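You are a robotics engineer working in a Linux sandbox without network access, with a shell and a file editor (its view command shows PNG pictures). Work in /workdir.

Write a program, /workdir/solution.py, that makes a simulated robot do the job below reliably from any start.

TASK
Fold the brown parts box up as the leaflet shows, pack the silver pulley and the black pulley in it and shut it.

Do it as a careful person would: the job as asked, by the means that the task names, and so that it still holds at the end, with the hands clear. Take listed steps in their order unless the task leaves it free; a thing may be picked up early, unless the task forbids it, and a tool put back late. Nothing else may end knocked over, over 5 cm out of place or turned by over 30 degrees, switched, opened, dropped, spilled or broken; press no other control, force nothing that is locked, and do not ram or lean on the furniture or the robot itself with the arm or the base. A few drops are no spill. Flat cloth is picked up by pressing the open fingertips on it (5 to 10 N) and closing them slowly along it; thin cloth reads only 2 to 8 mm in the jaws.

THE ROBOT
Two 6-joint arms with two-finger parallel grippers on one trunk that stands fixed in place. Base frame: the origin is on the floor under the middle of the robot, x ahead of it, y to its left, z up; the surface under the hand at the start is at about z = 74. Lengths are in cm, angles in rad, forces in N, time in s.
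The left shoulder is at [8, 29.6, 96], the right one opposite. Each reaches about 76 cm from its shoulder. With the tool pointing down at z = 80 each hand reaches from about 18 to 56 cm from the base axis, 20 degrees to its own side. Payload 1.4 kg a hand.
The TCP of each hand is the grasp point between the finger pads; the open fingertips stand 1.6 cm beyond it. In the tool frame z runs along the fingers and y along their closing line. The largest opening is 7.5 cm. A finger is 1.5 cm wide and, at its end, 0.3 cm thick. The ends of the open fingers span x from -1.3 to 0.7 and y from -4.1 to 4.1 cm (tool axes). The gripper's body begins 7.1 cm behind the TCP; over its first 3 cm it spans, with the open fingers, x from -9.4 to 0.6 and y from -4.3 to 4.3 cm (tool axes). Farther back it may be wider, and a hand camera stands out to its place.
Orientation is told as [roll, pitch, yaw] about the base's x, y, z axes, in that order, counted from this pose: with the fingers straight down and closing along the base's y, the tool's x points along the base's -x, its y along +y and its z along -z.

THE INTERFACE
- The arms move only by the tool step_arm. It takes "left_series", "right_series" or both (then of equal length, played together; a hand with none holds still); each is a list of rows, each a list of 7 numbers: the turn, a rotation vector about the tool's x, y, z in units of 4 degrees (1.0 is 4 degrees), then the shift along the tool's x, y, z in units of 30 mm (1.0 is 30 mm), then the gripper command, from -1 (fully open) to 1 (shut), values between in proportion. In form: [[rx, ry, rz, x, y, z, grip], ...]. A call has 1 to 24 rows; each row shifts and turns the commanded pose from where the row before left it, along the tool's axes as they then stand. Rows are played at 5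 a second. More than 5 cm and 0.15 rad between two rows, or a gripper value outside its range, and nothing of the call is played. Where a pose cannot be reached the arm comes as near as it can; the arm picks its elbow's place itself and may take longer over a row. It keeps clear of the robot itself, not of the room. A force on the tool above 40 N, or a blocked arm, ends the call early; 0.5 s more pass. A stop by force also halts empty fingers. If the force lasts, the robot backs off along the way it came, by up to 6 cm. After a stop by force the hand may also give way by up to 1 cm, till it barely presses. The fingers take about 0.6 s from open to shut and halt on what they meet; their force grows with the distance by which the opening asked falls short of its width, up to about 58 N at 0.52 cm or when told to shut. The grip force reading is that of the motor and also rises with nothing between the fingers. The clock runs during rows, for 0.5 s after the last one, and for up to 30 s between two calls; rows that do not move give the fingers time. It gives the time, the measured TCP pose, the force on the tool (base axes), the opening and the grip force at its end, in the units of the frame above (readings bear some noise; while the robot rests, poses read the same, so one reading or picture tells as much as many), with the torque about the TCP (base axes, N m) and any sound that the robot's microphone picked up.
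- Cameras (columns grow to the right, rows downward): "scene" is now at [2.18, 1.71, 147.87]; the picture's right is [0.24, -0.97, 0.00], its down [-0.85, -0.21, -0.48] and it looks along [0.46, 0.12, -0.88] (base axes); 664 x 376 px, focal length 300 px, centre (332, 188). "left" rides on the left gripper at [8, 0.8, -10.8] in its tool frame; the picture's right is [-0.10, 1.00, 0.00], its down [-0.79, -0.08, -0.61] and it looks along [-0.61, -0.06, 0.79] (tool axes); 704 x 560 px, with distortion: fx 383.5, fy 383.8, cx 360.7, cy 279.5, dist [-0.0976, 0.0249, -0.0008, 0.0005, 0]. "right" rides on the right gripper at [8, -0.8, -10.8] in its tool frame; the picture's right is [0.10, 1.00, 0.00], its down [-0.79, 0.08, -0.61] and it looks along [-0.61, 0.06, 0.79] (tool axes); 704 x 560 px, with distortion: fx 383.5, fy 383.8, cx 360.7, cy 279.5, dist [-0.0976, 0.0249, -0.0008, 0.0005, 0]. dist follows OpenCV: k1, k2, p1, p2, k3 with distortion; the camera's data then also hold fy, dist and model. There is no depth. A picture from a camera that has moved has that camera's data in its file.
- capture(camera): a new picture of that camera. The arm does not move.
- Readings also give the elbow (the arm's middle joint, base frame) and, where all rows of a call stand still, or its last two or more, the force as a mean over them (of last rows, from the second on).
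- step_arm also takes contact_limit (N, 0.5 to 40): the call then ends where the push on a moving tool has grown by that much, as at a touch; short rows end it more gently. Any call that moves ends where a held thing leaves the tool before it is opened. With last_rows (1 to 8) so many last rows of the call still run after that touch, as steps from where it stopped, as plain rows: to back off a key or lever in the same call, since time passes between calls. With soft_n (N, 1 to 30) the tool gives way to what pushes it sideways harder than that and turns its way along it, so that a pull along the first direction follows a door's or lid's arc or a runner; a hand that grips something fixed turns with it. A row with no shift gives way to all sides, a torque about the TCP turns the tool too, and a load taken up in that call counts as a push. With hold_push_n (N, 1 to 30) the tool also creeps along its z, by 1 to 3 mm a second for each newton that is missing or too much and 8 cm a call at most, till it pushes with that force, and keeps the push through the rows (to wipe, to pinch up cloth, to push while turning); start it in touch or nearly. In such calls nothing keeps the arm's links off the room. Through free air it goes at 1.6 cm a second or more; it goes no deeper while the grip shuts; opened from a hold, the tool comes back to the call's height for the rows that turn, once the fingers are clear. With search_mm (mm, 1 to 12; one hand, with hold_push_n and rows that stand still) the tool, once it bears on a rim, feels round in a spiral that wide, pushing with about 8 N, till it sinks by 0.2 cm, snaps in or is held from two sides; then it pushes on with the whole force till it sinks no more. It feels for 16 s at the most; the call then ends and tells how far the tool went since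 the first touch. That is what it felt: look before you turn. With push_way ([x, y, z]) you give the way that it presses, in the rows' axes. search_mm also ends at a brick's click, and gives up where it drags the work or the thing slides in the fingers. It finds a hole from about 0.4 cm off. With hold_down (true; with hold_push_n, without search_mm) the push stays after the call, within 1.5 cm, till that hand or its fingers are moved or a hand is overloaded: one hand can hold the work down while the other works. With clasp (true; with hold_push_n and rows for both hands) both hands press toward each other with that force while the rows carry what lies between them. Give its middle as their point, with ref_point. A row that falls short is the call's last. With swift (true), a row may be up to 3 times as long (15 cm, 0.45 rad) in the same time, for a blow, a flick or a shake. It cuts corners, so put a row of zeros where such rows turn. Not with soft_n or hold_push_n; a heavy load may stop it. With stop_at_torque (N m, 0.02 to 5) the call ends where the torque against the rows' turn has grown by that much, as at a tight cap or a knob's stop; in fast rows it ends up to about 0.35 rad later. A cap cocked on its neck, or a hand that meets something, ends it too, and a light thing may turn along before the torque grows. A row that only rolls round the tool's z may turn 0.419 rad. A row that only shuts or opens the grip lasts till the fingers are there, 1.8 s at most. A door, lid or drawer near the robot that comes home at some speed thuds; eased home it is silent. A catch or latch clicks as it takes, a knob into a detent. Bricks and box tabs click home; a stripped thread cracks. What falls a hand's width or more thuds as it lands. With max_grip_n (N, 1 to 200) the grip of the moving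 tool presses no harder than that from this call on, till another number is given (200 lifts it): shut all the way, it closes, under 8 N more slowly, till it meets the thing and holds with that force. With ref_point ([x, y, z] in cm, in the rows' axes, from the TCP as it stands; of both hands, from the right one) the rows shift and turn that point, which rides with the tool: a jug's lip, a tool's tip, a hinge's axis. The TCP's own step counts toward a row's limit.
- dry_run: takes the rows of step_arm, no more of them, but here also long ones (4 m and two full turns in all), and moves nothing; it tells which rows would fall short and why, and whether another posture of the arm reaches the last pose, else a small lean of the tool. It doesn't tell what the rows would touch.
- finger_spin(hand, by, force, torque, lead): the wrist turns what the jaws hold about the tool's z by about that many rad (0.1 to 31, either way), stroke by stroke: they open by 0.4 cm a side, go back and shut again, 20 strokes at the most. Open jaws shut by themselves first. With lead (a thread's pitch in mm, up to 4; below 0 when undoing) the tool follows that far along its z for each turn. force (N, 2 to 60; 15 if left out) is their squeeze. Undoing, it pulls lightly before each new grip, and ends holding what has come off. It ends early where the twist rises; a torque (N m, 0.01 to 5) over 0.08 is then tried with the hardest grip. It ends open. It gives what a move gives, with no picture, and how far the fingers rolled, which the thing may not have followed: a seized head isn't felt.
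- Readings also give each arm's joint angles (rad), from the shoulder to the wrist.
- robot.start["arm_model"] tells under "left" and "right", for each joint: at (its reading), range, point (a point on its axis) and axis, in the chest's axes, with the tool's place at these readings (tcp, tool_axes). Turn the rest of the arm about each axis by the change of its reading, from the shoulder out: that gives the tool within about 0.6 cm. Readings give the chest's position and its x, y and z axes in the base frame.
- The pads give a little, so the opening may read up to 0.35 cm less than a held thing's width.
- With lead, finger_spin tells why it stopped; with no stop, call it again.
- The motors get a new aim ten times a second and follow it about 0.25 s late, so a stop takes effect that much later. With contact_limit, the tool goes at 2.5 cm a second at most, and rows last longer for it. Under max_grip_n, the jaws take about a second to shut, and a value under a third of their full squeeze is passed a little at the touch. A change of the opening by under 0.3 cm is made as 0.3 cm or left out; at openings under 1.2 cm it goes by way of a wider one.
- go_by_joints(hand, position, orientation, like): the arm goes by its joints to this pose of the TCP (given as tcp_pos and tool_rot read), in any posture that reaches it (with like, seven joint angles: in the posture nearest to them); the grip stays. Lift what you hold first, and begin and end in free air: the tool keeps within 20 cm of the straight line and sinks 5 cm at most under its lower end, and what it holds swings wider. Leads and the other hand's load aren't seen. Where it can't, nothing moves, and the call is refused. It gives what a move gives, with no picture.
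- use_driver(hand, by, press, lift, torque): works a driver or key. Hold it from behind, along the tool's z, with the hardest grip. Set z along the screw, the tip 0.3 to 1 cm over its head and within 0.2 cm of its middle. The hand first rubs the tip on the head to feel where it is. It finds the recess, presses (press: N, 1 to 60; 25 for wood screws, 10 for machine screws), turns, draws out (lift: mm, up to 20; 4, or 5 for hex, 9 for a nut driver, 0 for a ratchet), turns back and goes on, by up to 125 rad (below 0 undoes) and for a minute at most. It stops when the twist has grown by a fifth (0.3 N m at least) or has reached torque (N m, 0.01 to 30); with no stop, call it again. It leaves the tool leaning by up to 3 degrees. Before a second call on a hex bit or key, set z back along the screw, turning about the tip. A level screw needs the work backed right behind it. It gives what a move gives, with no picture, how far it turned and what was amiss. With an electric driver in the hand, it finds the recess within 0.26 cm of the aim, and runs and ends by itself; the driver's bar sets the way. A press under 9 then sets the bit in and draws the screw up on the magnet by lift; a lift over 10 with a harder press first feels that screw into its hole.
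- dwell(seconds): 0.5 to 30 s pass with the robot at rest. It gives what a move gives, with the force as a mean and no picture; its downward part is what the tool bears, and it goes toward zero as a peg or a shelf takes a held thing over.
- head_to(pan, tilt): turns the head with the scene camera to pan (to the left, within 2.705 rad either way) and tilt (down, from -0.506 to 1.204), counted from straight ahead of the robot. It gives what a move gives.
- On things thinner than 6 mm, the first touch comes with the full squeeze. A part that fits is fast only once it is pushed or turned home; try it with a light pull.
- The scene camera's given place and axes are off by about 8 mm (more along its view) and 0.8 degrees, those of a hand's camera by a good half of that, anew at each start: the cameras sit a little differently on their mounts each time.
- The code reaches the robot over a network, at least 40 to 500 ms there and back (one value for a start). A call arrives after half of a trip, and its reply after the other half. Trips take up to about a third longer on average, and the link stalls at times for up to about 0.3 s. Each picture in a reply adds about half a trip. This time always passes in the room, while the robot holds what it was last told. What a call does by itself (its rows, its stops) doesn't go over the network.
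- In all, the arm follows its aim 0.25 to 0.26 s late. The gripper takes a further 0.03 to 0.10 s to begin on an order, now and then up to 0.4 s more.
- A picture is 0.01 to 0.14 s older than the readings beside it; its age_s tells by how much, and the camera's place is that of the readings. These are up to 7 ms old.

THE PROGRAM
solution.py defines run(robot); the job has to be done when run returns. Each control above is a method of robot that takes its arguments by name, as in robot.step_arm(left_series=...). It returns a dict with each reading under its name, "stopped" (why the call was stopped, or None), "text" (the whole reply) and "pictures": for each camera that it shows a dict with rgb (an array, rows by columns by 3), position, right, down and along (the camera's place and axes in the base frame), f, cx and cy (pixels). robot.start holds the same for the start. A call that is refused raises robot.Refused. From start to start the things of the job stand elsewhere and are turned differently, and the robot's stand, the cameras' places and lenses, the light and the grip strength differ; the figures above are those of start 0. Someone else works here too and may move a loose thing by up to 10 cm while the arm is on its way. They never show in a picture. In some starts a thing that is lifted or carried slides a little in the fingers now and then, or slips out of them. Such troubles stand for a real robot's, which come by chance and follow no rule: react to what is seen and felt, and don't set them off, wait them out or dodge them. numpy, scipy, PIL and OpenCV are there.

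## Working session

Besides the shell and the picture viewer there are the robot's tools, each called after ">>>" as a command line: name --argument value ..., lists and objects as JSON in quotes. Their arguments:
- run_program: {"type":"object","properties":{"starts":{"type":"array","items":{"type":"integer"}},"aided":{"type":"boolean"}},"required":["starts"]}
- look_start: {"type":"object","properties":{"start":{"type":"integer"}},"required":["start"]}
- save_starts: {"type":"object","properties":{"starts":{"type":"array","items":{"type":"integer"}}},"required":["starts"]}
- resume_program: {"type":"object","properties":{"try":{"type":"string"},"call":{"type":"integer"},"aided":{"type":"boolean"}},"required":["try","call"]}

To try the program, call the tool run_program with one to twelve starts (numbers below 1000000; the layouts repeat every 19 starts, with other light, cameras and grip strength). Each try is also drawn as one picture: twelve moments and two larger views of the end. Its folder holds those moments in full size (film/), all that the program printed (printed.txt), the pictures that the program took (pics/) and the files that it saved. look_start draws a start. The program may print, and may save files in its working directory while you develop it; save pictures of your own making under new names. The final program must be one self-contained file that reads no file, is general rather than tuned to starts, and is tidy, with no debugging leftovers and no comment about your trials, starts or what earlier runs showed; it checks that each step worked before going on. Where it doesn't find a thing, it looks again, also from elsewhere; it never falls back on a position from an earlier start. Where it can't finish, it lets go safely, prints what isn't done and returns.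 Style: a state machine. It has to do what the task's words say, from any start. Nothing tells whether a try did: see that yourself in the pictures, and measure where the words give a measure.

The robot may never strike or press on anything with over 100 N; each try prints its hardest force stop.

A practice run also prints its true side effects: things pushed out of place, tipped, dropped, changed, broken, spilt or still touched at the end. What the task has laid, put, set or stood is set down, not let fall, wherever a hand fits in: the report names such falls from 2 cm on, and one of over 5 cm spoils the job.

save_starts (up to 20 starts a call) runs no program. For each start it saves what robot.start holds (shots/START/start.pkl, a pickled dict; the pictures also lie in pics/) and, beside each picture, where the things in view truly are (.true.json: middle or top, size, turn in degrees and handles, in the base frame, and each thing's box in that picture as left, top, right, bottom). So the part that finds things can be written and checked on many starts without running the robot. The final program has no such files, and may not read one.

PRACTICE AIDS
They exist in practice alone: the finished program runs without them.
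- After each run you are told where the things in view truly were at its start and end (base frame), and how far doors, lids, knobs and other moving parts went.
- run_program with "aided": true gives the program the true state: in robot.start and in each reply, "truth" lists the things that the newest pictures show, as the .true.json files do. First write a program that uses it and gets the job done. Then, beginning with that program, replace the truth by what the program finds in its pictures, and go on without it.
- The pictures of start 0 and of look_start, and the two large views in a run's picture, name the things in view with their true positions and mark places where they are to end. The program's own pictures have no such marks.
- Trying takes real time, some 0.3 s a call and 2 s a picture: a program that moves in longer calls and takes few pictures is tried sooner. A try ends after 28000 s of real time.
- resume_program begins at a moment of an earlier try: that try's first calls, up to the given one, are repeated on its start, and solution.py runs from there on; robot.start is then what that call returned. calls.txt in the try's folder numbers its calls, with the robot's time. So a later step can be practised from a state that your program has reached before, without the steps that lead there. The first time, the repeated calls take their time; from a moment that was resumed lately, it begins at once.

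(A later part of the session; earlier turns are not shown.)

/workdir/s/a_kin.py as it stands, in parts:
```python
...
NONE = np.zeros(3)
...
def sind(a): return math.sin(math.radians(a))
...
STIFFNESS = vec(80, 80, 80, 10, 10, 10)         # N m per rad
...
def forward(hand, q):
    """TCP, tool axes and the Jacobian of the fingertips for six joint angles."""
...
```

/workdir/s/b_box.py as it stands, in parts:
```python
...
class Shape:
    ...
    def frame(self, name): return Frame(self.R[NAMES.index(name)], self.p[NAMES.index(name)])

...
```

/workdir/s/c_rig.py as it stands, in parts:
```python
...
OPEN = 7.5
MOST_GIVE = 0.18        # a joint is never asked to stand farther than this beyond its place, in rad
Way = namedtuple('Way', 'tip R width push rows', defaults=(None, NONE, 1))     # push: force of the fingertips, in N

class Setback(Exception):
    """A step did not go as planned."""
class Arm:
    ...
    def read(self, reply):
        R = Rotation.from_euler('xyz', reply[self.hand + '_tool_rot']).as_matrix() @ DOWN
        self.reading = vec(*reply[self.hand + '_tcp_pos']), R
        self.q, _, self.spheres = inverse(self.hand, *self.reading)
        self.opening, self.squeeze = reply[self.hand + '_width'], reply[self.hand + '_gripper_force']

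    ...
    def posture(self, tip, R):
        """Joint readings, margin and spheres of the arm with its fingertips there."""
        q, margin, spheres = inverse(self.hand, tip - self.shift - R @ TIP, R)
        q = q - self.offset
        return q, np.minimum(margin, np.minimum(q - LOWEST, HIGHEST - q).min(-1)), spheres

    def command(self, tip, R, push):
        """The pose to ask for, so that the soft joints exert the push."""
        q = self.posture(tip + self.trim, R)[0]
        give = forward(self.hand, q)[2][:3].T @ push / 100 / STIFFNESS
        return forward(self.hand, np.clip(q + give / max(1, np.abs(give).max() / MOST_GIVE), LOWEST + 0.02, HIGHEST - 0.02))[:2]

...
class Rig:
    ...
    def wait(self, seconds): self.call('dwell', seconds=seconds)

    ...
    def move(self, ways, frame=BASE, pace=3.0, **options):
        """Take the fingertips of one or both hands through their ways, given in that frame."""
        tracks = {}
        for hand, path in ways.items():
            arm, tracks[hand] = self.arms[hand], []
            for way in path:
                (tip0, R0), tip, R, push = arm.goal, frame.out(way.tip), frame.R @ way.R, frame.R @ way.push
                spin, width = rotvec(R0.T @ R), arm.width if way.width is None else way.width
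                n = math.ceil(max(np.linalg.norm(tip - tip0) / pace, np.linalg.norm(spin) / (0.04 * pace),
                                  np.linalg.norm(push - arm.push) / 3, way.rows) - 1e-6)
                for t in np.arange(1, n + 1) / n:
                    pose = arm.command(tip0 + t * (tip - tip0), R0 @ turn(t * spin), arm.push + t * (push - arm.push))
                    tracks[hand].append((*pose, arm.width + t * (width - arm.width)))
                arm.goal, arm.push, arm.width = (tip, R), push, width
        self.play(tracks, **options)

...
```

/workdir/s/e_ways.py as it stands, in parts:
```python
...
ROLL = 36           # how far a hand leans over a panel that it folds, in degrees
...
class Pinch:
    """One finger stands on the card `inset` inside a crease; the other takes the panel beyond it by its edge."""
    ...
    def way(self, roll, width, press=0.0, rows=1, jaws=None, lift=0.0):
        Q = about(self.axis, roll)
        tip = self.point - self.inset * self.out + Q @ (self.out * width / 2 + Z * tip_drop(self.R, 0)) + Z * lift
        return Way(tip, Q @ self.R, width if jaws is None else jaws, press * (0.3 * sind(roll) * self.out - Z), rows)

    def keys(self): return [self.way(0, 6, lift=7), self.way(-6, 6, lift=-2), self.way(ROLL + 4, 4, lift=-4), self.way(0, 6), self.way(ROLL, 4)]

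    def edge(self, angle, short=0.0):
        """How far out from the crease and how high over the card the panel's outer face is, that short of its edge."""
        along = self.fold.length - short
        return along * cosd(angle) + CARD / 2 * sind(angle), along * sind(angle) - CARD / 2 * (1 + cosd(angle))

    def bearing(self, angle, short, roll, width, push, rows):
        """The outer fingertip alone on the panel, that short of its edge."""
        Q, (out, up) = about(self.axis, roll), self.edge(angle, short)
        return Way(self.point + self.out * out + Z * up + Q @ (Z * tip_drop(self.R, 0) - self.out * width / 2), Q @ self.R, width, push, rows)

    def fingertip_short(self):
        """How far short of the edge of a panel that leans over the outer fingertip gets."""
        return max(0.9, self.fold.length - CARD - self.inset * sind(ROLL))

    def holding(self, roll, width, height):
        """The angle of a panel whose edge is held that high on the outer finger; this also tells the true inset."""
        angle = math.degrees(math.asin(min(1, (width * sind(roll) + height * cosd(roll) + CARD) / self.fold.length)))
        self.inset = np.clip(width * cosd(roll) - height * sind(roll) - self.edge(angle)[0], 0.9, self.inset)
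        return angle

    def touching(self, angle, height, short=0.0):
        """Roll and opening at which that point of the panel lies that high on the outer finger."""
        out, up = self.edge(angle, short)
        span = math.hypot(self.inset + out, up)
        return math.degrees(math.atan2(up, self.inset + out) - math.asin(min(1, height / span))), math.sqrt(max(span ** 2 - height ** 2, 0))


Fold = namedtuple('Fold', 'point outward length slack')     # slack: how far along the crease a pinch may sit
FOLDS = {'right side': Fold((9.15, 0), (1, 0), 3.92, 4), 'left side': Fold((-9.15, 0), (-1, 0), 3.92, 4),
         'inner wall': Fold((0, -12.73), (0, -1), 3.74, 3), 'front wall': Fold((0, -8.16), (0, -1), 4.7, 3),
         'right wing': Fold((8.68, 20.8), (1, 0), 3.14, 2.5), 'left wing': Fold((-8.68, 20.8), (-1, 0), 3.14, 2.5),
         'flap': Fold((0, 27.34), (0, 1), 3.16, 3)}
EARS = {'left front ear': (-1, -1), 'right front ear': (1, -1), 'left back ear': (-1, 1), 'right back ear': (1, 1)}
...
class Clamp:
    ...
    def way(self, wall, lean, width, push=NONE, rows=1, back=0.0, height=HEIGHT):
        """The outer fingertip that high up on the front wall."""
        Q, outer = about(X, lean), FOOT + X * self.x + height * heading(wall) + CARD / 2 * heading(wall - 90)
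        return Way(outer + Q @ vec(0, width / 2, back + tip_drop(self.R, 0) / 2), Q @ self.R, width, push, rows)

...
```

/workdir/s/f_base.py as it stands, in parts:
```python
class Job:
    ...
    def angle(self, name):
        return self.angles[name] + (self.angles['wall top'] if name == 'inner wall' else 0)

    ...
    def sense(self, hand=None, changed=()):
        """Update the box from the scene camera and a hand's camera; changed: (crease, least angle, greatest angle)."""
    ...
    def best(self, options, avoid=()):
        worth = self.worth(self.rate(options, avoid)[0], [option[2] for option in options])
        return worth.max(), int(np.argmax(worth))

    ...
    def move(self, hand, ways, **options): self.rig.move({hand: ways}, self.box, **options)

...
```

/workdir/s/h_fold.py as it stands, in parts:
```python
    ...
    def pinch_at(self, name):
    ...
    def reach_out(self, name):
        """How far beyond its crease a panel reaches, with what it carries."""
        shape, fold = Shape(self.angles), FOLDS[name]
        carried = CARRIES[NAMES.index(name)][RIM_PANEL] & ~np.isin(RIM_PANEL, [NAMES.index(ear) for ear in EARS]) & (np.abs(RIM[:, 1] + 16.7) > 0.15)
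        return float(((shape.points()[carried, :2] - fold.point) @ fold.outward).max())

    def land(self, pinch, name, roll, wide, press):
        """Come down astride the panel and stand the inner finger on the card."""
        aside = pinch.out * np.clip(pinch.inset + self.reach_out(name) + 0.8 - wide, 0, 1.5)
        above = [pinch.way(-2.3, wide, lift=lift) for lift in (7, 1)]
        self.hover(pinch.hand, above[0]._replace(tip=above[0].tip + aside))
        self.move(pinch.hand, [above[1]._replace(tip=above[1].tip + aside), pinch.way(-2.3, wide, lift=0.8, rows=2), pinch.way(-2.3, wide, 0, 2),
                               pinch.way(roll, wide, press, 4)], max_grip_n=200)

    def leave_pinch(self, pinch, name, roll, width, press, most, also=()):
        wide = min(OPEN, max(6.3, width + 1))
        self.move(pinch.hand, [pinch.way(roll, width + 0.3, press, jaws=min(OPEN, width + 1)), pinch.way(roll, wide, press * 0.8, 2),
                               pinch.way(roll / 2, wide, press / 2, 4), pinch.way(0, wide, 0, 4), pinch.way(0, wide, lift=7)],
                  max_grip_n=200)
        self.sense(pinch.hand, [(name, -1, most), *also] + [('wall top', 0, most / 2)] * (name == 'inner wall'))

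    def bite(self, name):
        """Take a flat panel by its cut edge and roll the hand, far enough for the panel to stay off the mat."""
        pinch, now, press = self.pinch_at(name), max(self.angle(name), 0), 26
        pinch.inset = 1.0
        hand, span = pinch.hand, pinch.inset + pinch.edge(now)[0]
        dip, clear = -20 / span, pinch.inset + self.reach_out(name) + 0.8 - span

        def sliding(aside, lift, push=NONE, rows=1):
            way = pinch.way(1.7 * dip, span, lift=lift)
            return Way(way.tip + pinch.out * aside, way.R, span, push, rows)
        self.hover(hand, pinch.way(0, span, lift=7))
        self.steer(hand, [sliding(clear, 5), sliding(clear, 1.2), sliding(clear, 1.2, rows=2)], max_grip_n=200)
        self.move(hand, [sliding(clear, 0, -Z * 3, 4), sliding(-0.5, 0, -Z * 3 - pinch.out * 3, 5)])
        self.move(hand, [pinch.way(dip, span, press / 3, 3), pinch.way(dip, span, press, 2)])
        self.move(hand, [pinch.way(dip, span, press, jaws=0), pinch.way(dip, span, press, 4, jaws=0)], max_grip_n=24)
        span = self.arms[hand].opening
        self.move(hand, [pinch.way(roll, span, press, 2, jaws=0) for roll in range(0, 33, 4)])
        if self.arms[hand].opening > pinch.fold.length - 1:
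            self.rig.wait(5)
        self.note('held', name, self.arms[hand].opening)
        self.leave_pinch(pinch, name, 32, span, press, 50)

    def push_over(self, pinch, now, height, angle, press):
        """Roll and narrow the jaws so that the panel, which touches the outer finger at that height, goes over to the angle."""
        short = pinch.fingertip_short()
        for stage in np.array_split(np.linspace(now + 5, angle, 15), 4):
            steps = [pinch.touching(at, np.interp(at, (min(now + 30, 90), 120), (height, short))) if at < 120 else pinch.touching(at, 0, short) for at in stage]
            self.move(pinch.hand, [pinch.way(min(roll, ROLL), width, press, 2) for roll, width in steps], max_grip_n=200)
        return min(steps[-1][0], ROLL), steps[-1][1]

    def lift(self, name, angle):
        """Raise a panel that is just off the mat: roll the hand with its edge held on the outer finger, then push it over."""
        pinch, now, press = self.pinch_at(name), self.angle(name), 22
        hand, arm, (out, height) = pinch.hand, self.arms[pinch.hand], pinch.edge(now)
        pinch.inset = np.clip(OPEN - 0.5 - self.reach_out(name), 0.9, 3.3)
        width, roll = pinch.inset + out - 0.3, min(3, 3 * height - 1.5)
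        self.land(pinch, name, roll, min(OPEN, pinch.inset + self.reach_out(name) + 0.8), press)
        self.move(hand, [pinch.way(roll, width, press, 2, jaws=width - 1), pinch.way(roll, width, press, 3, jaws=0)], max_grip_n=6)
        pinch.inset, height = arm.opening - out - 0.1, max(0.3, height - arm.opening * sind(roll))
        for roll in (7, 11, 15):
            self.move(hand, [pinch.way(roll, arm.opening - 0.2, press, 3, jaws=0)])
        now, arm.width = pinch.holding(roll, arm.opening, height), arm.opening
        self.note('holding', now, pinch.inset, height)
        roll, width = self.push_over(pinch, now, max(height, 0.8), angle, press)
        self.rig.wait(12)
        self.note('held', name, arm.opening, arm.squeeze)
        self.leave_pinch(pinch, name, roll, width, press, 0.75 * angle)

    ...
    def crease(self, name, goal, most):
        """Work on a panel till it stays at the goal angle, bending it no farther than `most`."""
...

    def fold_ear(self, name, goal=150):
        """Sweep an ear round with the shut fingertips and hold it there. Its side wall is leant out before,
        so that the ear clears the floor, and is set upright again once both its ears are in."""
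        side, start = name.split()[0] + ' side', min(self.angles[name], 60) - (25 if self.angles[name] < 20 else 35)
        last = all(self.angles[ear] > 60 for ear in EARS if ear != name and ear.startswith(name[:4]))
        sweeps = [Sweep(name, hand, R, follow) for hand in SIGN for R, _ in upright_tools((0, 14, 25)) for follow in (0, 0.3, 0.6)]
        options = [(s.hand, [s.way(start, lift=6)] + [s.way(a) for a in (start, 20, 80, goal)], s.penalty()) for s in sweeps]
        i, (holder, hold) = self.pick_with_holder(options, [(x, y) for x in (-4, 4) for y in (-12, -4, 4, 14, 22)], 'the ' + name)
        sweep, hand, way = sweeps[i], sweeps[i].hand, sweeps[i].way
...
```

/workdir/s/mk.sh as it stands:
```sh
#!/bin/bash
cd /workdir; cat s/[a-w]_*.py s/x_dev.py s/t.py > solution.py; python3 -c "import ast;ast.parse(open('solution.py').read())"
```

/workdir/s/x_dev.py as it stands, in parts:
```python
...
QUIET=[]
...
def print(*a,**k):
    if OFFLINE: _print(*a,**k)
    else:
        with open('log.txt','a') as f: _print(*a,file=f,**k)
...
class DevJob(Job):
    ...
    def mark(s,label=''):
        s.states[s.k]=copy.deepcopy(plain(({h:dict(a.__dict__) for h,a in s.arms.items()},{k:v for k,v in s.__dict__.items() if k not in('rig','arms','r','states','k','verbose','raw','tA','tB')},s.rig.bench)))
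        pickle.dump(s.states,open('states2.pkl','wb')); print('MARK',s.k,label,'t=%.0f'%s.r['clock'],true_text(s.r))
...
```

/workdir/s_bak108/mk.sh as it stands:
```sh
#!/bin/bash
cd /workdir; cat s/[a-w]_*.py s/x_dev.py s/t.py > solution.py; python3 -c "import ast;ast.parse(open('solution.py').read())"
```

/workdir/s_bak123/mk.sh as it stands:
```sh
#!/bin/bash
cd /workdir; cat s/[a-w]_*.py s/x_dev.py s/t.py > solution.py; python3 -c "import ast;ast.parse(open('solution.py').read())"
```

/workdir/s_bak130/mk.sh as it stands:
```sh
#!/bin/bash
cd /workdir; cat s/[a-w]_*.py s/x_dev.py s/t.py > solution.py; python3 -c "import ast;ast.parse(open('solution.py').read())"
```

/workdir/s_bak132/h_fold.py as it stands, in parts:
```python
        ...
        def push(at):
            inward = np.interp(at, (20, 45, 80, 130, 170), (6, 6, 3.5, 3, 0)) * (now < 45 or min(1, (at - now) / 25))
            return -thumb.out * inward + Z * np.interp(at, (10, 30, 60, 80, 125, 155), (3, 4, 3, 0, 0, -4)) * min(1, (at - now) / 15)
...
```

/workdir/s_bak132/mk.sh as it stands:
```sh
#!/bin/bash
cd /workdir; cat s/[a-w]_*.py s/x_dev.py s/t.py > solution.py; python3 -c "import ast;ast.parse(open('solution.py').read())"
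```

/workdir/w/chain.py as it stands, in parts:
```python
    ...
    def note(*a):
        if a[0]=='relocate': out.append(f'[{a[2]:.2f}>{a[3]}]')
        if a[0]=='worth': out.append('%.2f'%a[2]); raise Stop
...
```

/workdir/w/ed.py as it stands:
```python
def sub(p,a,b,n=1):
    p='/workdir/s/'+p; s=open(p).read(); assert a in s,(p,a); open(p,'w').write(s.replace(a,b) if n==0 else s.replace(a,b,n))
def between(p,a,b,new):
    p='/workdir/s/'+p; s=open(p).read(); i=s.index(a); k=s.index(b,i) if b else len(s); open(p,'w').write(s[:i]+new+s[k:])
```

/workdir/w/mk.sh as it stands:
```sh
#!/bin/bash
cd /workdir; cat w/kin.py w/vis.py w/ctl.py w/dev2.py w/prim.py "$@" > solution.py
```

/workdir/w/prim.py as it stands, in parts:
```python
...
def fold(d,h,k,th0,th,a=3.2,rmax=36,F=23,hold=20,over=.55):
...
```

```bash
cd /workdir; cp -r s s_bak151; python3 - <<'E'
exec(open('/workdir/w/ed.py').read())
sub('c_rig.py',"Way = namedtuple('Way', 'tip R width push rows', defaults=(None, NONE, 1))     # push: force of the fingertips, in N",
"# tip: the middle between the fingertips; push: their force in N; at: where that acts, from the tip\nWay = namedtuple('Way', 'tip R width push rows at', defaults=(None, NONE, 1, NONE))")
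sub('c_rig.py',"""    def command(self, tip, R, push):
        \"\"\"The pose to ask for, so that the soft joints exert the push.\"\"\"
        q = self.posture(tip + self.trim, R)[0]
        give = forward(self.hand, q)[2][:3].T @ push / 100 / STIFFNESS""","""    def command(self, tip, R, push, at):
        \"\"\"The pose to ask for, so that the soft joints exert the push.\"\"\"
        q = self.posture(tip + self.trim, R)[0]
        give = forward(self.hand, q)[2].T @ np.r_[push, np.cross(at, push)] / 100 / STIFFNESS""")
sub('c_rig.py',"arm.push + t * (push - arm.push))","arm.push + t * (push - arm.push), frame.R @ way.at)")
sub('e_ways.py',"press * (0.3 * sind(roll) * self.out - Z), rows)","press * (0.3 * sind(roll) * self.out - Z), rows,\n                   Q @ self.out * -width / 2 * (roll > 0))")
sub('h_fold.py',"width, roll = pinch.inset + out - 0.3, min(3, 3 * height - 1.5)","width, roll = pinch.inset + out - 0.3, np.clip(4 * height, 1, 3.5)")
sub('h_fold.py',"""        pinch.inset, height = arm.opening - out - 0.1""","""        if arm.opening < width - 1.3:
            return self.leave_pinch(pinch, name, roll, arm.opening, press / 2, 45)
        pinch.inset, height = max(0.9, arm.opening - out - 0.1)""")
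sub('h_fold.py',"for roll, width in steps], max_grip_n=200)","for roll, width in steps], max_grip_n=20)")
E
cat > s/t.py <<'E'
def run(robot):
    j=DevJob(robot,'150_start7',566); j.verbose=True
    QUIET.extend('LS RS LBE RBE LFE RFE FW WT IW'.split())
    j.crease('flap',48,105); QUIET.append('FL')
    j.crease('right wing',92,165)
E
sh s/mk.sh
```

```text
(no output)
```

>>> resume_program --try "150_start7" --call 566 --aided true

```text
start 7: the program crashed; ended at 1692 s after 92 calls; force stops 0; side effects: none; picture: runs/152_start7/film.png
truly, at the start (base frame, cm): brown parts box middle [42.1, 16.7, 74.1], turned 5.0 degrees; silver pulley middle [63.1, -7.9, 75.3], turned -171.0 degrees; brown parts box inside top [42.1, 16.8, 74.3], turned 5.0 degrees; black pulley middle [42.4, -9.2, 75.3], turned -85.0 degrees; brown parts box left back ear middle [30.3, 25.7, 74.1], turned to 0.0 degrees (shut 90.0, open 0.0); brown parts box left side middle [31.1, 15.7, 74.1], turned to 0.0 degrees (shut 90.0, open 0.0); brown parts box back wall middle [41.3, 26.8, 74.1], turned to -0.0 degrees (shut 90.0, open 0.0); brown parts box left lid wing middle [30.3, 35.7, 74.1], turned to 0.0 degrees (shut 90.0, open 0.0); brown parts box lid middle [40.5, 36.3, 74.1], turned to 0.0 degrees (shut 90.0, open 0.0); brown parts box left front ear middle [32.0, 5.5, 74.1], turned to 0.0 degrees (shut 90.0, open 0.0); brown parts box front wall middle [43.0, 6.6, 74.1], turned to -0.0 degrees (shut 90.0, open 0.0); brown parts box right back ear middle [52.3, 27.6, 74.1], turned to 0.0 degrees (shut 90.0, open 0.0); brown parts box wall top middle [43.2, 4.3, 74.1], turned to 0.0 degrees (shut 90.0, open 0.0); brown parts box right side middle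 [53.2, 17.6, 74.1], turned to 0.0 degrees (shut 90.0, open 0.0); brown parts box inner wall middle [43.4, 2.1, 74.1], turned to 0.0 degrees (shut 90.0, open 0.0); brown parts box right lid wing middle [50.6, 37.4, 74.1], turned to 0.0 degrees (shut 90.0, open 0.0)
truly, at the end (base frame, cm): brown parts box middle [43.3, 2.3, 74.1], turned 0.0 degrees; silver pulley middle [48.7, -24.8, 75.3], turned 176.0 degrees; brown parts box inside top [43.3, 2.4, 74.3], turned 0.0 degrees; black pulley middle [36.5, -24.9, 75.3], turned -84.0 degrees; brown parts box lid flap middle [43.1, 30.9, 74.9], turned to 30.5 degrees (shut 90.0, open 0.0); brown parts box lid middle [43.2, 22.0, 74.1], turned to -0.0 degrees (shut 90.0, open 0.0); brown parts box left lid wing middle [33.0, 22.2, 74.2], turned to 0.2 degrees (shut 90.0, open 0.0); brown parts box right lid wing middle [53.3, 22.3, 74.2], turned to 0.1 degrees (shut 90.0, open 0.0); brown parts box back wall middle [43.2, 12.4, 74.1], turned to 0.0 degrees (shut 90.0, open 0.0); brown parts box left back ear middle [36.3, 10.1, 76.1], turned to 88.0 degrees (shut 90.0, open 0.0); brown parts box right back ear middle [50.2, 10.2, 76.1], turned to 88.2 degrees (shut 90.0, open 0.0); brown parts box left side middle [34.1, 2.2, 76.1], turned to 88.8 degrees (shut 90.0, open 0.0); brown parts box right side middle [52.4, 2.3, 76.1], turned to 90.0 degrees (shut 90.0, open 0.0); brown parts box inner wall middle [43.3, -5.2, 76.3], turned to 99.4 degrees (shut 90.0, open 0.0); brown parts box wall top middle [43.3, -5.6, 78.1], turned to 79.4 degrees (shut 90.0, open 0.0); brown parts box front wall middle [43.3, -5.9, 76.1], turned to 89.3 degrees (shut 90.0, open 0.0)
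truly, parts that move: brown parts box left back ear turns from 90 (shut) to 0 (open) degrees: 0 at the start, 0 to 88.6 on the way, 88 at the end; brown parts box left side turns from 90 (shut) to 0 (open) degrees: 0 at the start, 0 to 88.9 on the way, 88.8 at the end; brown parts box back wall turns from 90 (shut) to 0 (open) degrees: -0 at the start, -0 to -0 on the way, 0 at the end; brown parts box left lid wing turns from 90 (shut) to 0 (open) degrees: 0 at the start, 0 to 0.2 on the way, 0.2 at the end; brown parts box lid turns from 90 (shut) to 0 (open) degrees: 0 at the start, 0 to 0 on the way, -0 at the end; brown parts box left front ear turns from 90 (shut) to 0 (open) degrees: 0 at the start, 0 to 0 on the way, 0 at the end; brown parts box front wall turns from 90 (shut) to 0 (open) degrees: -0 at the start, -0 to 89.3 on the way, 89.3 at the end; brown parts box right back ear turns from 90 (shut) to 0 (open) degrees: 0 at the start, 0 to 88.8 on the way, 88.2 at the end
Traceback (most recent call last):
  File "solution.py", line 1829, in run
    j.crease('flap',48,105); QUIET.append('FL')
    ~~~~~~~~^^^^^^^^^^^^^^^
  File "solution.py", line 1405, in crease
    raise Setback(f'the {name} does not stay up')
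<run_path>.Setback: the flap does not stay up
```

```bash
cd /workdir; W=150 w/lg 152 | grep -v "^  see" | head -110
```

```text
== /workdir/runs/152_start7
566 pinch flap left [-3.   27.34  0.3 ] 0.0 
  570 l to [-3.   27.61  0.44] err [ 0.12  0.32 -0.21] [-0.1 -0.3 -0.1] w7.2/7.1 g0.1 F [ 3.  1. 23.] FL=17 B(42.9,11.1,74.2,0.0,0)
  571 l to [-3.   27.08  0.42] err [ 0.21  0.9  -0.15] [ 2.5 -0.4  0.1] w4.0/0.0 g10.3 F [ 1.  1. 21.] FL=20 B(42.9,10.6,74.2,0.0,0)
MARK 574 flap t=1425 FL=19 B(42.9,9.8,74.2,0.0,0)
574 pinch flap left [-3.   27.34  0.3 ] 0.0 
  578 l to [-3.   27.6   0.46] err [ 0.05  0.11 -0.18] [-0.2 -0.1 -0. ] w7.1/7.1 g0.0 F [ 3.  1. 21.] FL=19 B(42.9,9.8,74.2,0.0,0)
  579 l to [-3.   27.07  0.44] err [ 0.15  0.94 -0.14] [ 2.4 -0.2  0.1] w3.3/0.0 g9.9 F [ 0. -0. 21.] FL=21 B(43.0,9.2,74.2,0.0,0)
MARK 582 flap t=1452 FL=19 B(42.9,8.2,74.2,0.0,0)
582 pinch flap left [-3.   27.34  0.3 ] 0.0 
  586 l to [-3.   27.6   0.45] err [ 0.05  0.32 -0.16] [ 0.2 -0.2  0. ] w7.1/7.1 g0.1 F [ 3.  0. 23.] FL=19 B(42.9,8.2,74.2,0.0,0)
  587 l to [-3.   27.07  0.43] err [ 0.13  0.93 -0.12] [ 2.5 -0.5  0.3] w3.9/0.0 g9.5 F [ 1.  1. 20.] FL=21 B(43.0,7.7,74.2,0.0,0)
MARK 590 flap t=1479 FL=19 B(43.0,6.7,74.2,0.0,0)
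590 pinch flap left [-3.   27.34  0.3 ] 0.0 
  594 l to [-3.   27.6   0.46] err [-0.02  0.07 -0.2 ] [-0.4  0.2 -0. ] w7.2/7.1 g0.0 F [ 3.  0. 22.] FL=19 B(43.0,6.7,74.2,0.0,0)
  595 l to [-3.   27.07  0.43] err [ 0.1   0.92 -0.13] [ 2.6 -0.2  0.2] w3.4/0.0 g8.6 F [ 0. -0. 21.] FL=20 B(43.1,6.1,74.2,0.0,0)
MARK 598 flap t=1507 FL=19 B(43.0,5.3,74.2,0.0,0)
598 pinch flap left [-3.   27.34  0.3 ] 0.0 
  602 l to [-3.   27.6   0.45] err [-0.05  0.25 -0.19] [-0.3  0.3  0.1] w7.2/7.1 g0.1 F [ 1.  0. 21.] FL=19 B(43.0,5.3,74.2,0.0,0)
  603 l to [-3.   27.07  0.43] err [-0.01  0.63 -0.13] [ 1.3 -0.   0.3] w5.2/0.0 g9.9 F [ 0. -0. 21.] FL=24 B(43.1,5.1,74.2,0.0,0)
  604 l to [-3.   27.81  0.6 ] err [-0.04 -0.08 -0.18] [-1.  -0.1  0.4] w5.1/0.0 g7.2 F [-1. -0. 21.] FL=28 B(43.1,5.1,74.2,0.0,0)
  605 l to [-3.   27.77  0.77] err [-0.02 -0.02 -0.17] [-0.6 -0.   0.4] w4.8/0.0 g9.8 F [ 0. -0. 20.] FL=36 B(43.1,5.1,74.2,0.0,0)
  606 l to [-3.   27.57  0.89] err [-0.02  0.1  -0.15] [-0.9 -0.2  0.4] w4.7/0.0 g4.0 F [-0. -1. 22.] FL=42 B(43.1,5.1,74.2,0.0,0)
606 holding 36.95 1.81 0.4 
  607 l to [-3.   27.54  1.11] err [-0.04  0.08 -0.13] [-1.3 -0.3  0.4] w4.4/4.3 g1.3 F [-1. -1. 20.] FL=53 B(43.1,5.1,74.2,0.0,0)
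  608 l to [-3.   27.2   1.33] err [-0.03  0.22 -0.13] [-0.7 -0.2  0.4] w3.9/3.9 g3.8 F [-1. -2. 23.] FL=62 B(43.1,4.9,74.2,0.0,0)
  609 l to [-3.   26.87  1.28] err [-0.03  0.5  -0.05] [ 0.6 -0.3  0.4] w3.4/3.3 g5.4 F [-0. -1. 21.] FL=63 B(43.1,4.6,74.2,0.0,0)
  610 l to [-3.   26.65  1.11] err [-0.    0.82 -0.06] [1.2 0.  0.6] w2.8/2.8 g0.2 F [-2.  0. 20.] FL=52 B(43.2,4.0,74.2,0.0,0)
611 held flap 2.77 0.2 FL=52 B(43.2,4.0,74.2,0.0,0)
MARK 614 flap t=1558 FL=30 B(43.2,3.9,74.2,0.0,0)
614 pinch flap left [-3.   27.34  0.3 ] 0.0 
  618 l to [-3.   27.47  0.51] err [-0.12  0.21 -0.22] [-0.1  0.3 -0. ] w6.9/6.9 g0.1 F [-0.  1. 21.] FL=30 B(43.2,3.9,74.2,0.0,0)
  619 l to [-3.   26.96  0.48] err [-0.07  0.45 -0.15] [1.2 0.1 0.1] w5.5/0.0 g8.3 F [ 1.  1. 21.] FL=34 B(43.2,3.9,74.2,0.0,0)
  620 l to [-3.   27.44  0.62] err [-0.07 -0.01 -0.21] [-0.9  0.   0.2] w5.4/0.0 g5.3 F [ 2. -0. 22.] FL=37 B(43.2,3.9,74.2,0.0,0)
  621 l to [-3.   27.39  0.8 ] err [-0.07  0.12 -0.19] [-0.4 -0.2  0.4] w5.0/0.0 g6.7 F [-1. -1. 21.] FL=46 B(43.2,3.8,74.2,0.0,0)
  622 l to [-3.   27.18  0.93] err [-0.04  0.21 -0.18] [-0.2 -0.2  0.3] w4.7/0.0 g4.5 F [-1. -0. 21.] FL=52 B(43.2,3.7,74.2,0.0,0)
622 holding 48.59 2.06 0.9 
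  623 l to [-3.   27.25  1.21] err [-0.08 -0.   -0.19] [-1.2 -0.4  0.4] w4.3/4.3 g2.4 F [-0. -1. 22.] FL=62 B(43.2,3.7,74.2,0.0,0)
  624 l to [-3.   26.93  1.38] err [-0.04  0.11 -0.16] [-0.8 -0.1  0.2] w3.9/3.9 g0.1 F [-1. -2. 22.] FL=69 B(43.2,3.5,74.2,0.0,0)
  625 l to [-3.   26.66  1.3 ] err [-0.01  0.38 -0.07] [ 0.4 -0.2  0.2] w3.5/3.4 g4.9 F [ 0. -2. 21.] FL=65 B(43.2,3.1,74.2,0.0,0)
   NOTE 626 stopped in row 4 (left hand): the held thing left the tool; the commanded pose is now the measured one
  626 l to [-3.   26.47  1.17] err [-0.21  1.15  0.6 ] [ 2.4  0.7 -0.6] w2.9/2.9 g0.0 F [1. 0. 1.] FL=37 B(43.3,2.7,74.2,0.0,0)
  628 l to [-3.   26.47  1.17] err [ 0.06  0.8  -0.02] [ 1.1 -0.   0.1] w3.1/2.9 g0.1 F [ 1. -2. 21.] FL=37 B(43.3,2.7,74.2,0.0,0)
629 held flap 3.1 0.1 FL=37 B(43.3,2.7,74.2,0.0,0)
MARK 632 flap t=1614 FL=37 B(43.3,2.6,74.2,0.0,0)
632 pinch flap left [-3.   27.34  0.3 ] 0.0 
  636 l to [-3.   26.95  0.5 ] err [-0.06  0.33 -0.23] [-0.   0.2 -0.1] w7.5/7.5 g0.2 F [-0.  1. 25.] FL=37 B(43.3,2.6,74.2,0.0,0)
  637 l to [-3.   26.37  0.9 ] err [-0.11  0.51 -0.14] [0.6 0.3 0.1] w6.5/6.4 g4.4 F [-3. -0. 23.] FL=43 B(43.3,2.6,74.2,0.0,0)
  638 l to [-3.   25.98  1.18] err [-0.1   0.66 -0.12] [0.6 0.4 0.3] w5.9/5.8 g0.1 F [-2. -0. 21.] FL=59 B(43.3,2.6,74.2,0.0,0)
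  639 l to [-3.   25.53  1.33] err [-0.11  0.96 -0.09] [1.5 0.  0.3] w5.0/5.1 g3.3 F [ 2. -1. 22.] FL=74 B(43.3,2.6,74.2,0.0,0)
  640 l to [-3.   25.16  1.34] err [-0.09  1.2  -0.01] [ 2.5 -0.1  0. ] w4.5/4.4 g4.5 F [ 1. -1. 21.] FL=83 B(43.3,2.6,74.2,0.0,0)
641 held flap 4.49 3.1 FL=84 B(43.3,2.6,74.2,0.0,0)
  642 l to [-3.   25.3   1.41] err [-0.08  1.17 -0.01] [ 3.   0.1 -0. ] w4.8/4.7 g0.0 F [-1. -1. 22.] FL=78 B(43.3,2.6,74.2,0.0,0)
MARK 645 flap t=1653 FL=48 B(43.3,2.2,74.2,0.0,0)
645 pinch flap left [-3.   27.34  0.3 ] 0.0 
  649 l to [-3.   26.58  0.5 ] err [-0.04  0.1  -0.21] [-0.2  0.2  0.1] w7.5/7.5 g0.1 F [-1. -1. 23.] FL=48 B(43.3,2.2,74.2,0.0,0)
  650 l to [-3.   26.    0.79] err [-0.03  0.2  -0.17] [-0.3  0.1  0.2] w6.4/6.4 g0.0 F [ 0.  0. 22.] FL=59 B(43.3,2.2,74.2,0.0,0)
  651 l to [-3.   25.67  0.98] err [-0.04  0.26 -0.16] [-0.2 -0.   0.4] w5.8/5.8 g0.1 F [-1. -0. 23.] FL=74 B(43.3,2.3,74.2,0.0,0)
  652 l to [-3.   25.29  1.17] err [-0.03  0.36 -0.15] [-0.3  0.1  0.5] w5.2/5.2 g0.1 F [ 0. -1. 23.] FL=89 B(43.3,2.3,74.2,0.0,0)
  653 l to [-3.   24.98  1.24] err [-0.02  0.42 -0.09] [ 0.1 -0.1  0.4] w4.8/4.7 g0.1 F [ 0. -1. 23.] FL=97 B(43.3,2.3,74.2,0.0,0)
654 held flap 4.85 0.0 FL=97 B(43.3,2.3,74.2,0.0,0)
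  655 l to [-3.   25.12  1.3 ] err [-0.02  0.34 -0.13] [0.3 0.  0.4] w4.8/5.0 g0.0 F [-0. -1. 23.] FL=97 B(43.3,2.3,74.2,0.0,0)
MARK 658 flap t=1691 FL=30 B(43.3,2.3,74.1,0.0,0)
    j.crease('flap',48,105); QUIET.append('FL')
    ~~~~~~~~^^^^^^^^^^^^^^^
  File "solution.py", line 1405, in crease
    raise Setback(f'the {name} does not stay up')
<run_path>.Setback: the flap does not stay up
```

```bash
cd /workdir; cat > s/t.py <<'E'
def run(robot):
    j=DevJob(robot,'150_start7',566); j.verbose=True
    QUIET.extend('LS RS LBE RBE LFE RFE FW WT IW'.split())
    for pitch,press,roll in ((0,22,3),(-12,22,3),(12,22,3),(0,22,0)):
        for flip in (0,1):
            p=Pinch(FOLDS['flap'],'left',-3,flip,pitch)
            if j.best([('left',p.keys(),0)])[0]>0: break
        p.inset=3.3; print('---',pitch,press,roll,flip)
        j.land(p,'flap',roll,7.3,press)
        for w in (6.7,6.3,5.9,5.5):
            j.move('left',[p.way(roll,w,press,3)],max_grip_n=200)
        j.move('left',[p.way(roll,7.3,press,3),p.way(roll,7.3,0,3),p.way(0,7.3,lift=7)]); j.sense('left')
E
sh s/mk.sh
```

```text
(no output)
```

>>> resume_program --try "150_start7" --call 566 --aided true

```text
start 7: the program ran to its end; ended at 1462 s after 44 calls; force stops 0; side effects: none; picture: runs/153_start7/film.png
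truly, at the start (base frame, cm): brown parts box middle [42.1, 16.7, 74.1], turned 5.0 degrees; silver pulley middle [63.1, -7.9, 75.3], turned -171.0 degrees; brown parts box inside top [42.1, 16.8, 74.3], turned 5.0 degrees; black pulley middle [42.4, -9.2, 75.3], turned -85.0 degrees; brown parts box left back ear middle [30.3, 25.7, 74.1], turned to 0.0 degrees (shut 90.0, open 0.0); brown parts box left side middle [31.1, 15.7, 74.1], turned to 0.0 degrees (shut 90.0, open 0.0); brown parts box back wall middle [41.3, 26.8, 74.1], turned to -0.0 degrees (shut 90.0, open 0.0); brown parts box left lid wing middle [30.3, 35.7, 74.1], turned to 0.0 degrees (shut 90.0, open 0.0); brown parts box lid middle [40.5, 36.3, 74.1], turned to 0.0 degrees (shut 90.0, open 0.0); brown parts box left front ear middle [32.0, 5.5, 74.1], turned to 0.0 degrees (shut 90.0, open 0.0); brown parts box front wall middle [43.0, 6.6, 74.1], turned to -0.0 degrees (shut 90.0, open 0.0); brown parts box right back ear middle [52.3, 27.6, 74.1], turned to 0.0 degrees (shut 90.0, open 0.0); brown parts box wall top middle [43.2, 4.3, 74.1], turned to 0.0 degrees (shut 90.0, open 0.0); brown parts box right side middle [53.2, 17.6, 74.1], turned to 0.0 degrees (shut 90.0, open 0.0); brown parts box inner wall middle [43.4, 2.1, 74.1], turned to 0.0 degrees (shut 90.0, open 0.0); brown parts box right lid wing middle [50.6, 37.4, 74.1], turned to 0.0 degrees (shut 90.0, open 0.0)
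truly, at the end (base frame, cm): brown parts box middle [42.9, 10.8, 74.2], turned 0.0 degrees; silver pulley middle [48.7, -24.8, 75.3], turned 176.0 degrees; brown parts box inside top [42.9, 10.9, 74.3], turned 0.0 degrees; black pulley middle [36.5, -24.9, 75.3], turned -84.0 degrees; brown parts box lid flap middle [42.9, 39.6, 74.6], turned to 18.7 degrees (shut 90.0, open 0.0); brown parts box lid middle [42.9, 30.5, 74.1], turned to 0.0 degrees (shut 90.0, open 0.0); brown parts box left lid wing middle [32.7, 30.7, 74.2], turned to 0.1 degrees (shut 90.0, open 0.0); brown parts box right lid wing middle [53.1, 30.8, 74.2], turned to 0.1 degrees (shut 90.0, open 0.0); brown parts box back wall middle [42.9, 20.9, 74.2], turned to -0.0 degrees (shut 90.0, open 0.0); brown parts box left back ear middle [35.9, 18.6, 76.1], turned to 88.5 degrees (shut 90.0, open 0.0); brown parts box right back ear middle [49.8, 18.6, 76.1], turned to 88.8 degrees (shut 90.0, open 0.0); brown parts box left side middle [33.7, 10.8, 76.1], turned to 88.9 degrees (shut 90.0, open 0.0); brown parts box right side middle [52.0, 10.8, 76.1], turned to 90.0 degrees (shut 90.0, open 0.0); brown parts box wall top middle [42.9, 2.9, 78.1], turned to 79.4 degrees (shut 90.0, open 0.0)
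truly, parts that move: brown parts box left back ear turns from 90 (shut) to 0 (open) degrees: 0 at the start, 0 to 88.6 on the way, 88.5 at the end; brown parts box left side turns from 90 (shut) to 0 (open) degrees: 0 at the start, 0 to 88.9 on the way, 88.9 at the end; brown parts box back wall turns from 90 (shut) to 0 (open) degrees: -0 at the start, -0 to -0 on the way, -0 at the end; brown parts box left lid wing turns from 90 (shut) to 0 (open) degrees: 0 at the start, 0 to 0.1 on the way, 0.1 at the end; brown parts box lid turns from 90 (shut) to 0 (open) degrees: 0 at the start, 0 to 0 on the way, 0 at the end; brown parts box left front ear turns from 90 (shut) to 0 (open) degrees: 0 at the start, 0 to 0 on the way, 0 at the end; brown parts box front wall turns from 90 (shut) to 0 (open) degrees: -0 at the start, -0 to -0 on the way, -0 at the end; brown parts box right back ear turns from 90 (shut) to 0 (open) degrees: 0 at the start, 0 to 88.8 on the way, 88.8 at the end
```

```bash
cd /workdir; W=150 w/lg 153 | grep -v "^  see" | head -110
```

```text
== /workdir/runs/153_start7
--- 0 22 3 0
  570 l to [-3.   27.68  0.49] err [ 0.07  0.22 -0.18] [ 0.3  0.1 -0. ] w7.3/7.3 g0.1 F [ 3.  1. 22.] FL=17 B(42.9,11.1,74.2,0.0,0)
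  571 l to [-3.   27.39  0.48] err [ 0.04  0.28 -0.21] [-0.1 -0.4  0. ] w6.7/6.7 g0.0 F [ 2.  1. 21.] FL=17 B(42.9,11.1,74.2,0.0,0)
  572 l to [-3.   27.19  0.46] err [ 0.05  0.28 -0.18] [ 0.3 -0.3 -0. ] w6.3/6.3 g0.0 F [ 2.  1. 21.] FL=17 B(42.9,11.1,74.2,0.0,0)
  573 l to [-3.   26.99  0.45] err [ 0.06  0.43 -0.16] [ 0.3 -0.3 -0. ] w6.1/5.9 g10.9 F [ 1.  1. 21.] FL=20 B(42.9,11.1,74.2,0.0,0)
  574 l to [-3.   26.79  0.44] err [ 0.06  0.74 -0.1 ] [ 1.4 -0.2  0.1] w5.7/5.5 g10.5 F [ 1.  2. 20.] FL=22 B(42.9,11.1,74.2,0.0,0)
--- -12 22 3 0
  581 l to [-3.   27.68  0.64] err [-0.23  0.14 -0.29] [-0.   0.6 -0.1] w7.3/7.3 g0.0 F [ 2.  1. 21.] FL=19 B(42.9,11.0,74.2,0.0,0)
  582 l to [-3.   27.38  0.62] err [-0.21  0.14 -0.25] [0.1 0.5 0.1] w6.6/6.7 g0.0 F [ 1.  0. 21.] FL=19 B(42.9,11.1,74.2,0.0,0)
  583 l to [-3.   27.18  0.61] err [-0.19  0.16 -0.25] [0.1 0.3 0.1] w6.3/6.3 g0.1 F [ 2.  1. 20.] FL=19 B(42.9,11.1,74.2,0.0,0)
  584 l to [-3.   26.98  0.6 ] err [-0.2   0.31 -0.27] [0.1 0.5 0.1] w6.1/5.9 g8.8 F [ 0.  1. 20.] FL=19 B(42.9,11.1,74.2,0.0,0)
  585 l to [-3.   26.78  0.59] err [-0.2   0.64 -0.19] [1.3 0.5 0.2] w5.6/5.5 g11.5 F [ 1.  1. 19.] FL=21 B(42.9,11.1,74.2,0.0,0)
--- 12 22 3 0
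  592 l to [-3.   27.68  0.64] err [ 0.36  0.13 -0.25] [-0.1 -1.   0. ] w7.3/7.3 g0.0 F [ 0.  1. 19.] FL=19 B(42.9,11.0,74.2,0.0,0)
  593 l to [-3.   27.38  0.62] err [ 0.37  0.15 -0.26] [-0.3 -0.9  0.2] w6.7/6.7 g0.1 F [ 1.  0. 18.] FL=19 B(42.9,11.0,74.2,0.0,0)
  594 l to [-3.   27.18  0.61] err [ 0.39  0.23 -0.22] [ 0.1 -1.  -0. ] w6.4/6.3 g0.9 F [ 1.  1. 19.] FL=19 B(42.9,11.1,74.2,0.0,0)
  595 l to [-3.   26.98  0.6 ] err [ 0.38  0.48 -0.19] [ 0.4 -1.   0. ] w6.1/5.9 g9.5 F [ 0.  1. 17.] FL=23 B(42.9,11.1,74.2,0.0,0)
  596 l to [-3.   26.78  0.59] err [ 0.39  0.8  -0.14] [ 1.4 -0.9 -0.1] w5.6/5.5 g9.4 F [ 0.  1. 17.] FL=25 B(42.9,11.1,74.2,0.0,0)
--- 0 22 0 0
  603 l to [-3.   27.69  0.3 ] err [ 0.16 -0.03 -0.38] [-1.8 -0.4 -0.3] w7.3/7.3 g0.0 F [-1.  2. 20.] FL=18 B(42.9,10.9,74.2,0.0,0)
  604 l to [-3.   27.39  0.3 ] err [ 0.16 -0.04 -0.35] [-1.9 -0.5 -0. ] w6.7/6.7 g0.1 F [ 2.  3. 19.] FL=18 B(42.9,10.9,74.2,0.0,0)
  605 l to [-3.   27.19  0.3 ] err [ 0.16  0.01 -0.33] [-1.7 -0.3  0.1] w6.3/6.3 g0.0 F [ 3.  3. 21.] FL=18 B(42.9,10.9,74.2,0.0,0)
  606 l to [-3.   26.99  0.3 ] err [ 0.13  0.1  -0.35] [-1.8 -0.2  0.1] w6.1/5.9 g16.0 F [-0.  3. 21.] FL=19 B(42.9,11.0,74.2,0.0,0)
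  607 l to [-3.   26.79  0.3 ] err [ 0.16  0.38 -0.3 ] [-0.9 -0.1  0.4] w5.7/5.5 g12.3 F [ 1.  3. 21.] FL=21 B(42.9,10.9,74.2,0.0,0)
```

```bash
cd /workdir; python3 - <<'E'
exec(open('/workdir/w/ed.py').read())
between('h_fold.py',"    def push_over(self, pinch","    def fold_ear(self",'''    def take_edge(self, pinch, now, press):
        """Close on the edge of a low panel and roll the hand with it till it is steep enough to slide along the finger.
        Returns its angle then, and how high on the finger it touches."""
        hand, arm, (out, height) = pinch.hand, self.arms[pinch.hand], pinch.edge(now)
        for width in pinch.inset + out + np.arange(0.3, -1.2, -0.35):
            self.move(hand, [pinch.way(1, width, press, 3)])
            if arm.squeeze > 4:
                pinch.inset = max(0.9, arm.opening - out)
                break
        roll, height = 1, max(0.3, height)
        while now - roll < 32 and roll < 20:
            roll += 4
            self.move(hand, [pinch.way(roll, arm.opening - 0.15, press, 3, jaws=0)], max_grip_n=5.5 - roll / 7)
            now = pinch.holding(roll, arm.opening, height)
        arm.width = arm.opening
        self.note('holding', now, pinch.inset, height)
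        return now, height

    def bend(self, name, angle):
        """Bend a panel that stands off the mat over to that angle and hold it there, so that the crease sets."""
        pinch, now, press = self.pinch_at(name), min(self.angle(name), 88), 25
        hand, reach, height = pinch.hand, max(self.reach_out(name), 0.3), pinch.edge(now)[1] - 0.4
        pinch.inset = np.clip(6.9 - reach, 0.9, 5.3)
        self.land(pinch, name, 1 if now < 42 else 3, min(OPEN, pinch.inset + reach + 1), press)
        if now < 42:
            now, height = self.take_edge(pinch, now, press)
        steps = pinch.course(now, height, min(angle, 140))
        for stage in np.array_split(steps, 4):
            self.move(hand, [pinch.way(roll, width, press, 2) for roll, width in stage], max_grip_n=200)
        (roll, width), short = steps[-1], pinch.fingertip_short()
        bears = angle > 140 and short < 1
        if bears:
            self.move(hand, [pinch.bearing(140 + share * (angle - 140), short, roll * (1 - 0.8 * share), width + 0.5 * share, -pinch.fold.load * (Z + 0.2 * pinch.out), 3)
                             for share in (0.2, 0.4, 0.6, 0.8, 1, 1)])
        self.rig.wait(15)
        self.note('held', name, self.arms[hand].opening, self.arms[hand].squeeze)
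        self.move(hand, [pinch.way(roll, width + 0.3, press, 10 if bears else 1)])
        ears = [ear for ear in EARS if bears and 'side' in name and ear.startswith(name[:4])]
        self.angles.update(dict.fromkeys(ears, -22))
        self.leave_pinch(pinch, name, roll, width, press, 0.72 * angle, [(ear, -50, 5) for ear in ears])

    def crease(self, name, goal, most):
        """Work on a panel till it stays at the goal angle, bending it no farther than `most`."""
        for _ in range(7):
            if self.angle(name) >= goal:
                return
            if self.angle(name) < 9:
                self.bite(name)
            else:
                self.bend(name, most)
            self.mark(name)
        raise Setback(f'the {name} does not stay up')

''')
between('h_fold.py',"    def leave_pinch(self","    def bite(self",'''    def leave_pinch(self, pinch, name, roll, width, press, most, also=()):
        wide = min(OPEN, max(6.3, width + 1))
        self.move(pinch.hand, [pinch.way(roll, width + 0.3, press, jaws=min(OPEN, width + 1)), pinch.way(roll, wide, press * 0.8, 2),
                               pinch.way(roll, wide, 0, 5), pinch.way(roll * 0.8, wide, lift=3.5), pinch.way(0, wide, lift=7)], max_grip_n=200)
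        self.sense(pinch.hand, [(name, -1, most), *also] + [('wall top', 0, most / 2)] * (name == 'inner wall'))

''')
sub('e_ways.py',"    def touching(self, angle",'''    def course(self, now, height, angle):
        """Rolls and openings that take the panel over to an angle. Its edge keeps its place on the finger for as long as friction holds it."""
        short, angles = self.fingertip_short(), np.linspace(now + 5, angle, 16)
        free = min([at for at in angles if at - self.touching(at, height)[0] > 48] + [100])
        steps = [self.touching(at, np.interp(at, (free, 120), (height, short))) if at < 120 else self.touching(at, 0, short) for at in angles]
        return np.minimum(steps, (ROLL, OPEN))

    def touching(self, angle''')
sub('e_ways.py',"""Fold = namedtuple('Fold', 'point outward length slack')     # slack: how far along the crease a pinch may sit""",
"""# slack: how far along the crease a pinch may sit; load: the force that bears on the panel when it is bent right over
Fold = namedtuple('Fold', 'point outward length slack load', defaults=(5,))""")
sub('e_ways.py',"(1, 0), 3.92, 4)","(1, 0), 3.92, 4, 23)")
sub('e_ways.py',"(-1, 0), 3.92, 4)","(-1, 0), 3.92, 4, 23)")
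E
cat > s/t.py <<'E'
def run(robot):
    j=DevJob(robot,'150_start7',566); j.verbose=True
    QUIET.extend('LS RS LBE RBE LFE RFE FW WT IW'.split())
    j.crease('flap',48,105); QUIET.append('FL')
    j.crease('right wing',92,165)
E
sh s/mk.sh
```

```text
(no output)
```

>>> resume_program --try "150_start7" --call 566 --aided true

```text
start 7: the program crashed; ended at 1818 s after 155 calls; force stops 0; side effects: none; picture: runs/154_start7/film.png
truly, at the start (base frame, cm): brown parts box middle [42.1, 16.7, 74.1], turned 5.0 degrees; silver pulley middle [63.1, -7.9, 75.3], turned -171.0 degrees; brown parts box inside top [42.1, 16.8, 74.3], turned 5.0 degrees; black pulley middle [42.4, -9.2, 75.3], turned -85.0 degrees; brown parts box left back ear middle [30.3, 25.7, 74.1], turned to 0.0 degrees (shut 90.0, open 0.0); brown parts box left side middle [31.1, 15.7, 74.1], turned to 0.0 degrees (shut 90.0, open 0.0); brown parts box back wall middle [41.3, 26.8, 74.1], turned to -0.0 degrees (shut 90.0, open 0.0); brown parts box left lid wing middle [30.3, 35.7, 74.1], turned to 0.0 degrees (shut 90.0, open 0.0); brown parts box lid middle [40.5, 36.3, 74.1], turned to 0.0 degrees (shut 90.0, open 0.0); brown parts box left front ear middle [32.0, 5.5, 74.1], turned to 0.0 degrees (shut 90.0, open 0.0); brown parts box front wall middle [43.0, 6.6, 74.1], turned to -0.0 degrees (shut 90.0, open 0.0); brown parts box right back ear middle [52.3, 27.6, 74.1], turned to 0.0 degrees (shut 90.0, open 0.0); brown parts box wall top middle [43.2, 4.3, 74.1], turned to 0.0 degrees (shut 90.0, open 0.0); brown parts box right side middle [53.2, 17.6, 74.1], turned to 0.0 degrees (shut 90.0, open 0.0); brown parts box inner wall middle [43.4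, 2.1, 74.1], turned to 0.0 degrees (shut 90.0, open 0.0); brown parts box right lid wing middle [50.6, 37.4, 74.1], turned to 0.0 degrees (shut 90.0, open 0.0)
truly, at the end (base frame, cm): brown parts box middle [38.7, 5.3, 74.2], turned 24.0 degrees; silver pulley middle [48.7, -24.8, 75.3], turned 176.0 degrees; brown parts box inside top [38.6, 5.4, 74.3], turned 24.0 degrees; black pulley middle [36.5, -24.9, 75.3], turned -84.0 degrees; brown parts box right lid wing middle [38.8, 27.2, 75.6], turned to 79.3 degrees (shut 90.0, open 0.0); brown parts box lid flap middle [27.2, 31.0, 75.4], turned to 56.4 degrees (shut 90.0, open 0.0); brown parts box lid middle [30.7, 23.3, 74.1], turned to 0.0 degrees (shut 90.0, open 0.0); brown parts box right back ear middle [41.8, 15.3, 76.1], turned to 88.5 degrees (shut 90.0, open 0.0); brown parts box back wall middle [34.6, 14.5, 74.1], turned to -0.0 degrees (shut 90.0, open 0.0); brown parts box left lid wing middle [21.3, 19.4, 74.2], turned to 0.2 degrees (shut 90.0, open 0.0); brown parts box right side middle [47.1, 9.0, 76.1], turned to 90.0 degrees (shut 90.0, open 0.0); brown parts box left side middle [30.3, 1.5, 76.1], turned to 88.8 degrees (shut 90.0, open 0.0); brown parts box inner wall middle [41.7, -1.6, 76.3], turned to 99.4 degrees (shut 90.0, open 0.0); brown parts box wall top middle [41.9, -1.9, 78.1], turned to 79.4 degrees (shut 90.0, open 0.0)
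truly, parts that move: brown parts box left back ear turns from 90 (shut) to 0 (open) degrees: 0 at the start, 0 to 88.6 on the way, 88.3 at the end; brown parts box left side turns from 90 (shut) to 0 (open) degrees: 0 at the start, 0 to 88.9 on the way, 88.8 at the end; brown parts box back wall turns from 90 (shut) to 0 (open) degrees: -0 at the start, -0.1 to -0 on the way, -0 at the end; brown parts box left lid wing turns from 90 (shut) to 0 (open) degrees: 0 at the start, 0 to 0.2 on the way, 0.2 at the end; brown parts box lid turns from 90 (shut) to 0 (open) degrees: 0 at the start, 0 to 0 on the way, 0 at the end; brown parts box left front ear turns from 90 (shut) to 0 (open) degrees: 0 at the start, 0 to 0 on the way, 0 at the end; brown parts box front wall turns from 90 (shut) to 0 (open) degrees: -0 at the start, -0 to -0 on the way, -0 at the end; brown parts box right back ear turns from 90 (shut) to 0 (open) degrees: 0 at the start, 0 to 88.8 on the way, 88.5 at the end
Traceback (most recent call last):
  File "solution.py", line 1829, in run
    j.crease('right wing',92,165)
    ~~~~~~~~^^^^^^^^^^^^^^^^^^^^^
  File "solution.py", line 1404, in crease
    raise Setback(f'the {name} does not stay up')
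<run_path>.Setback: the right wing does not stay up
```

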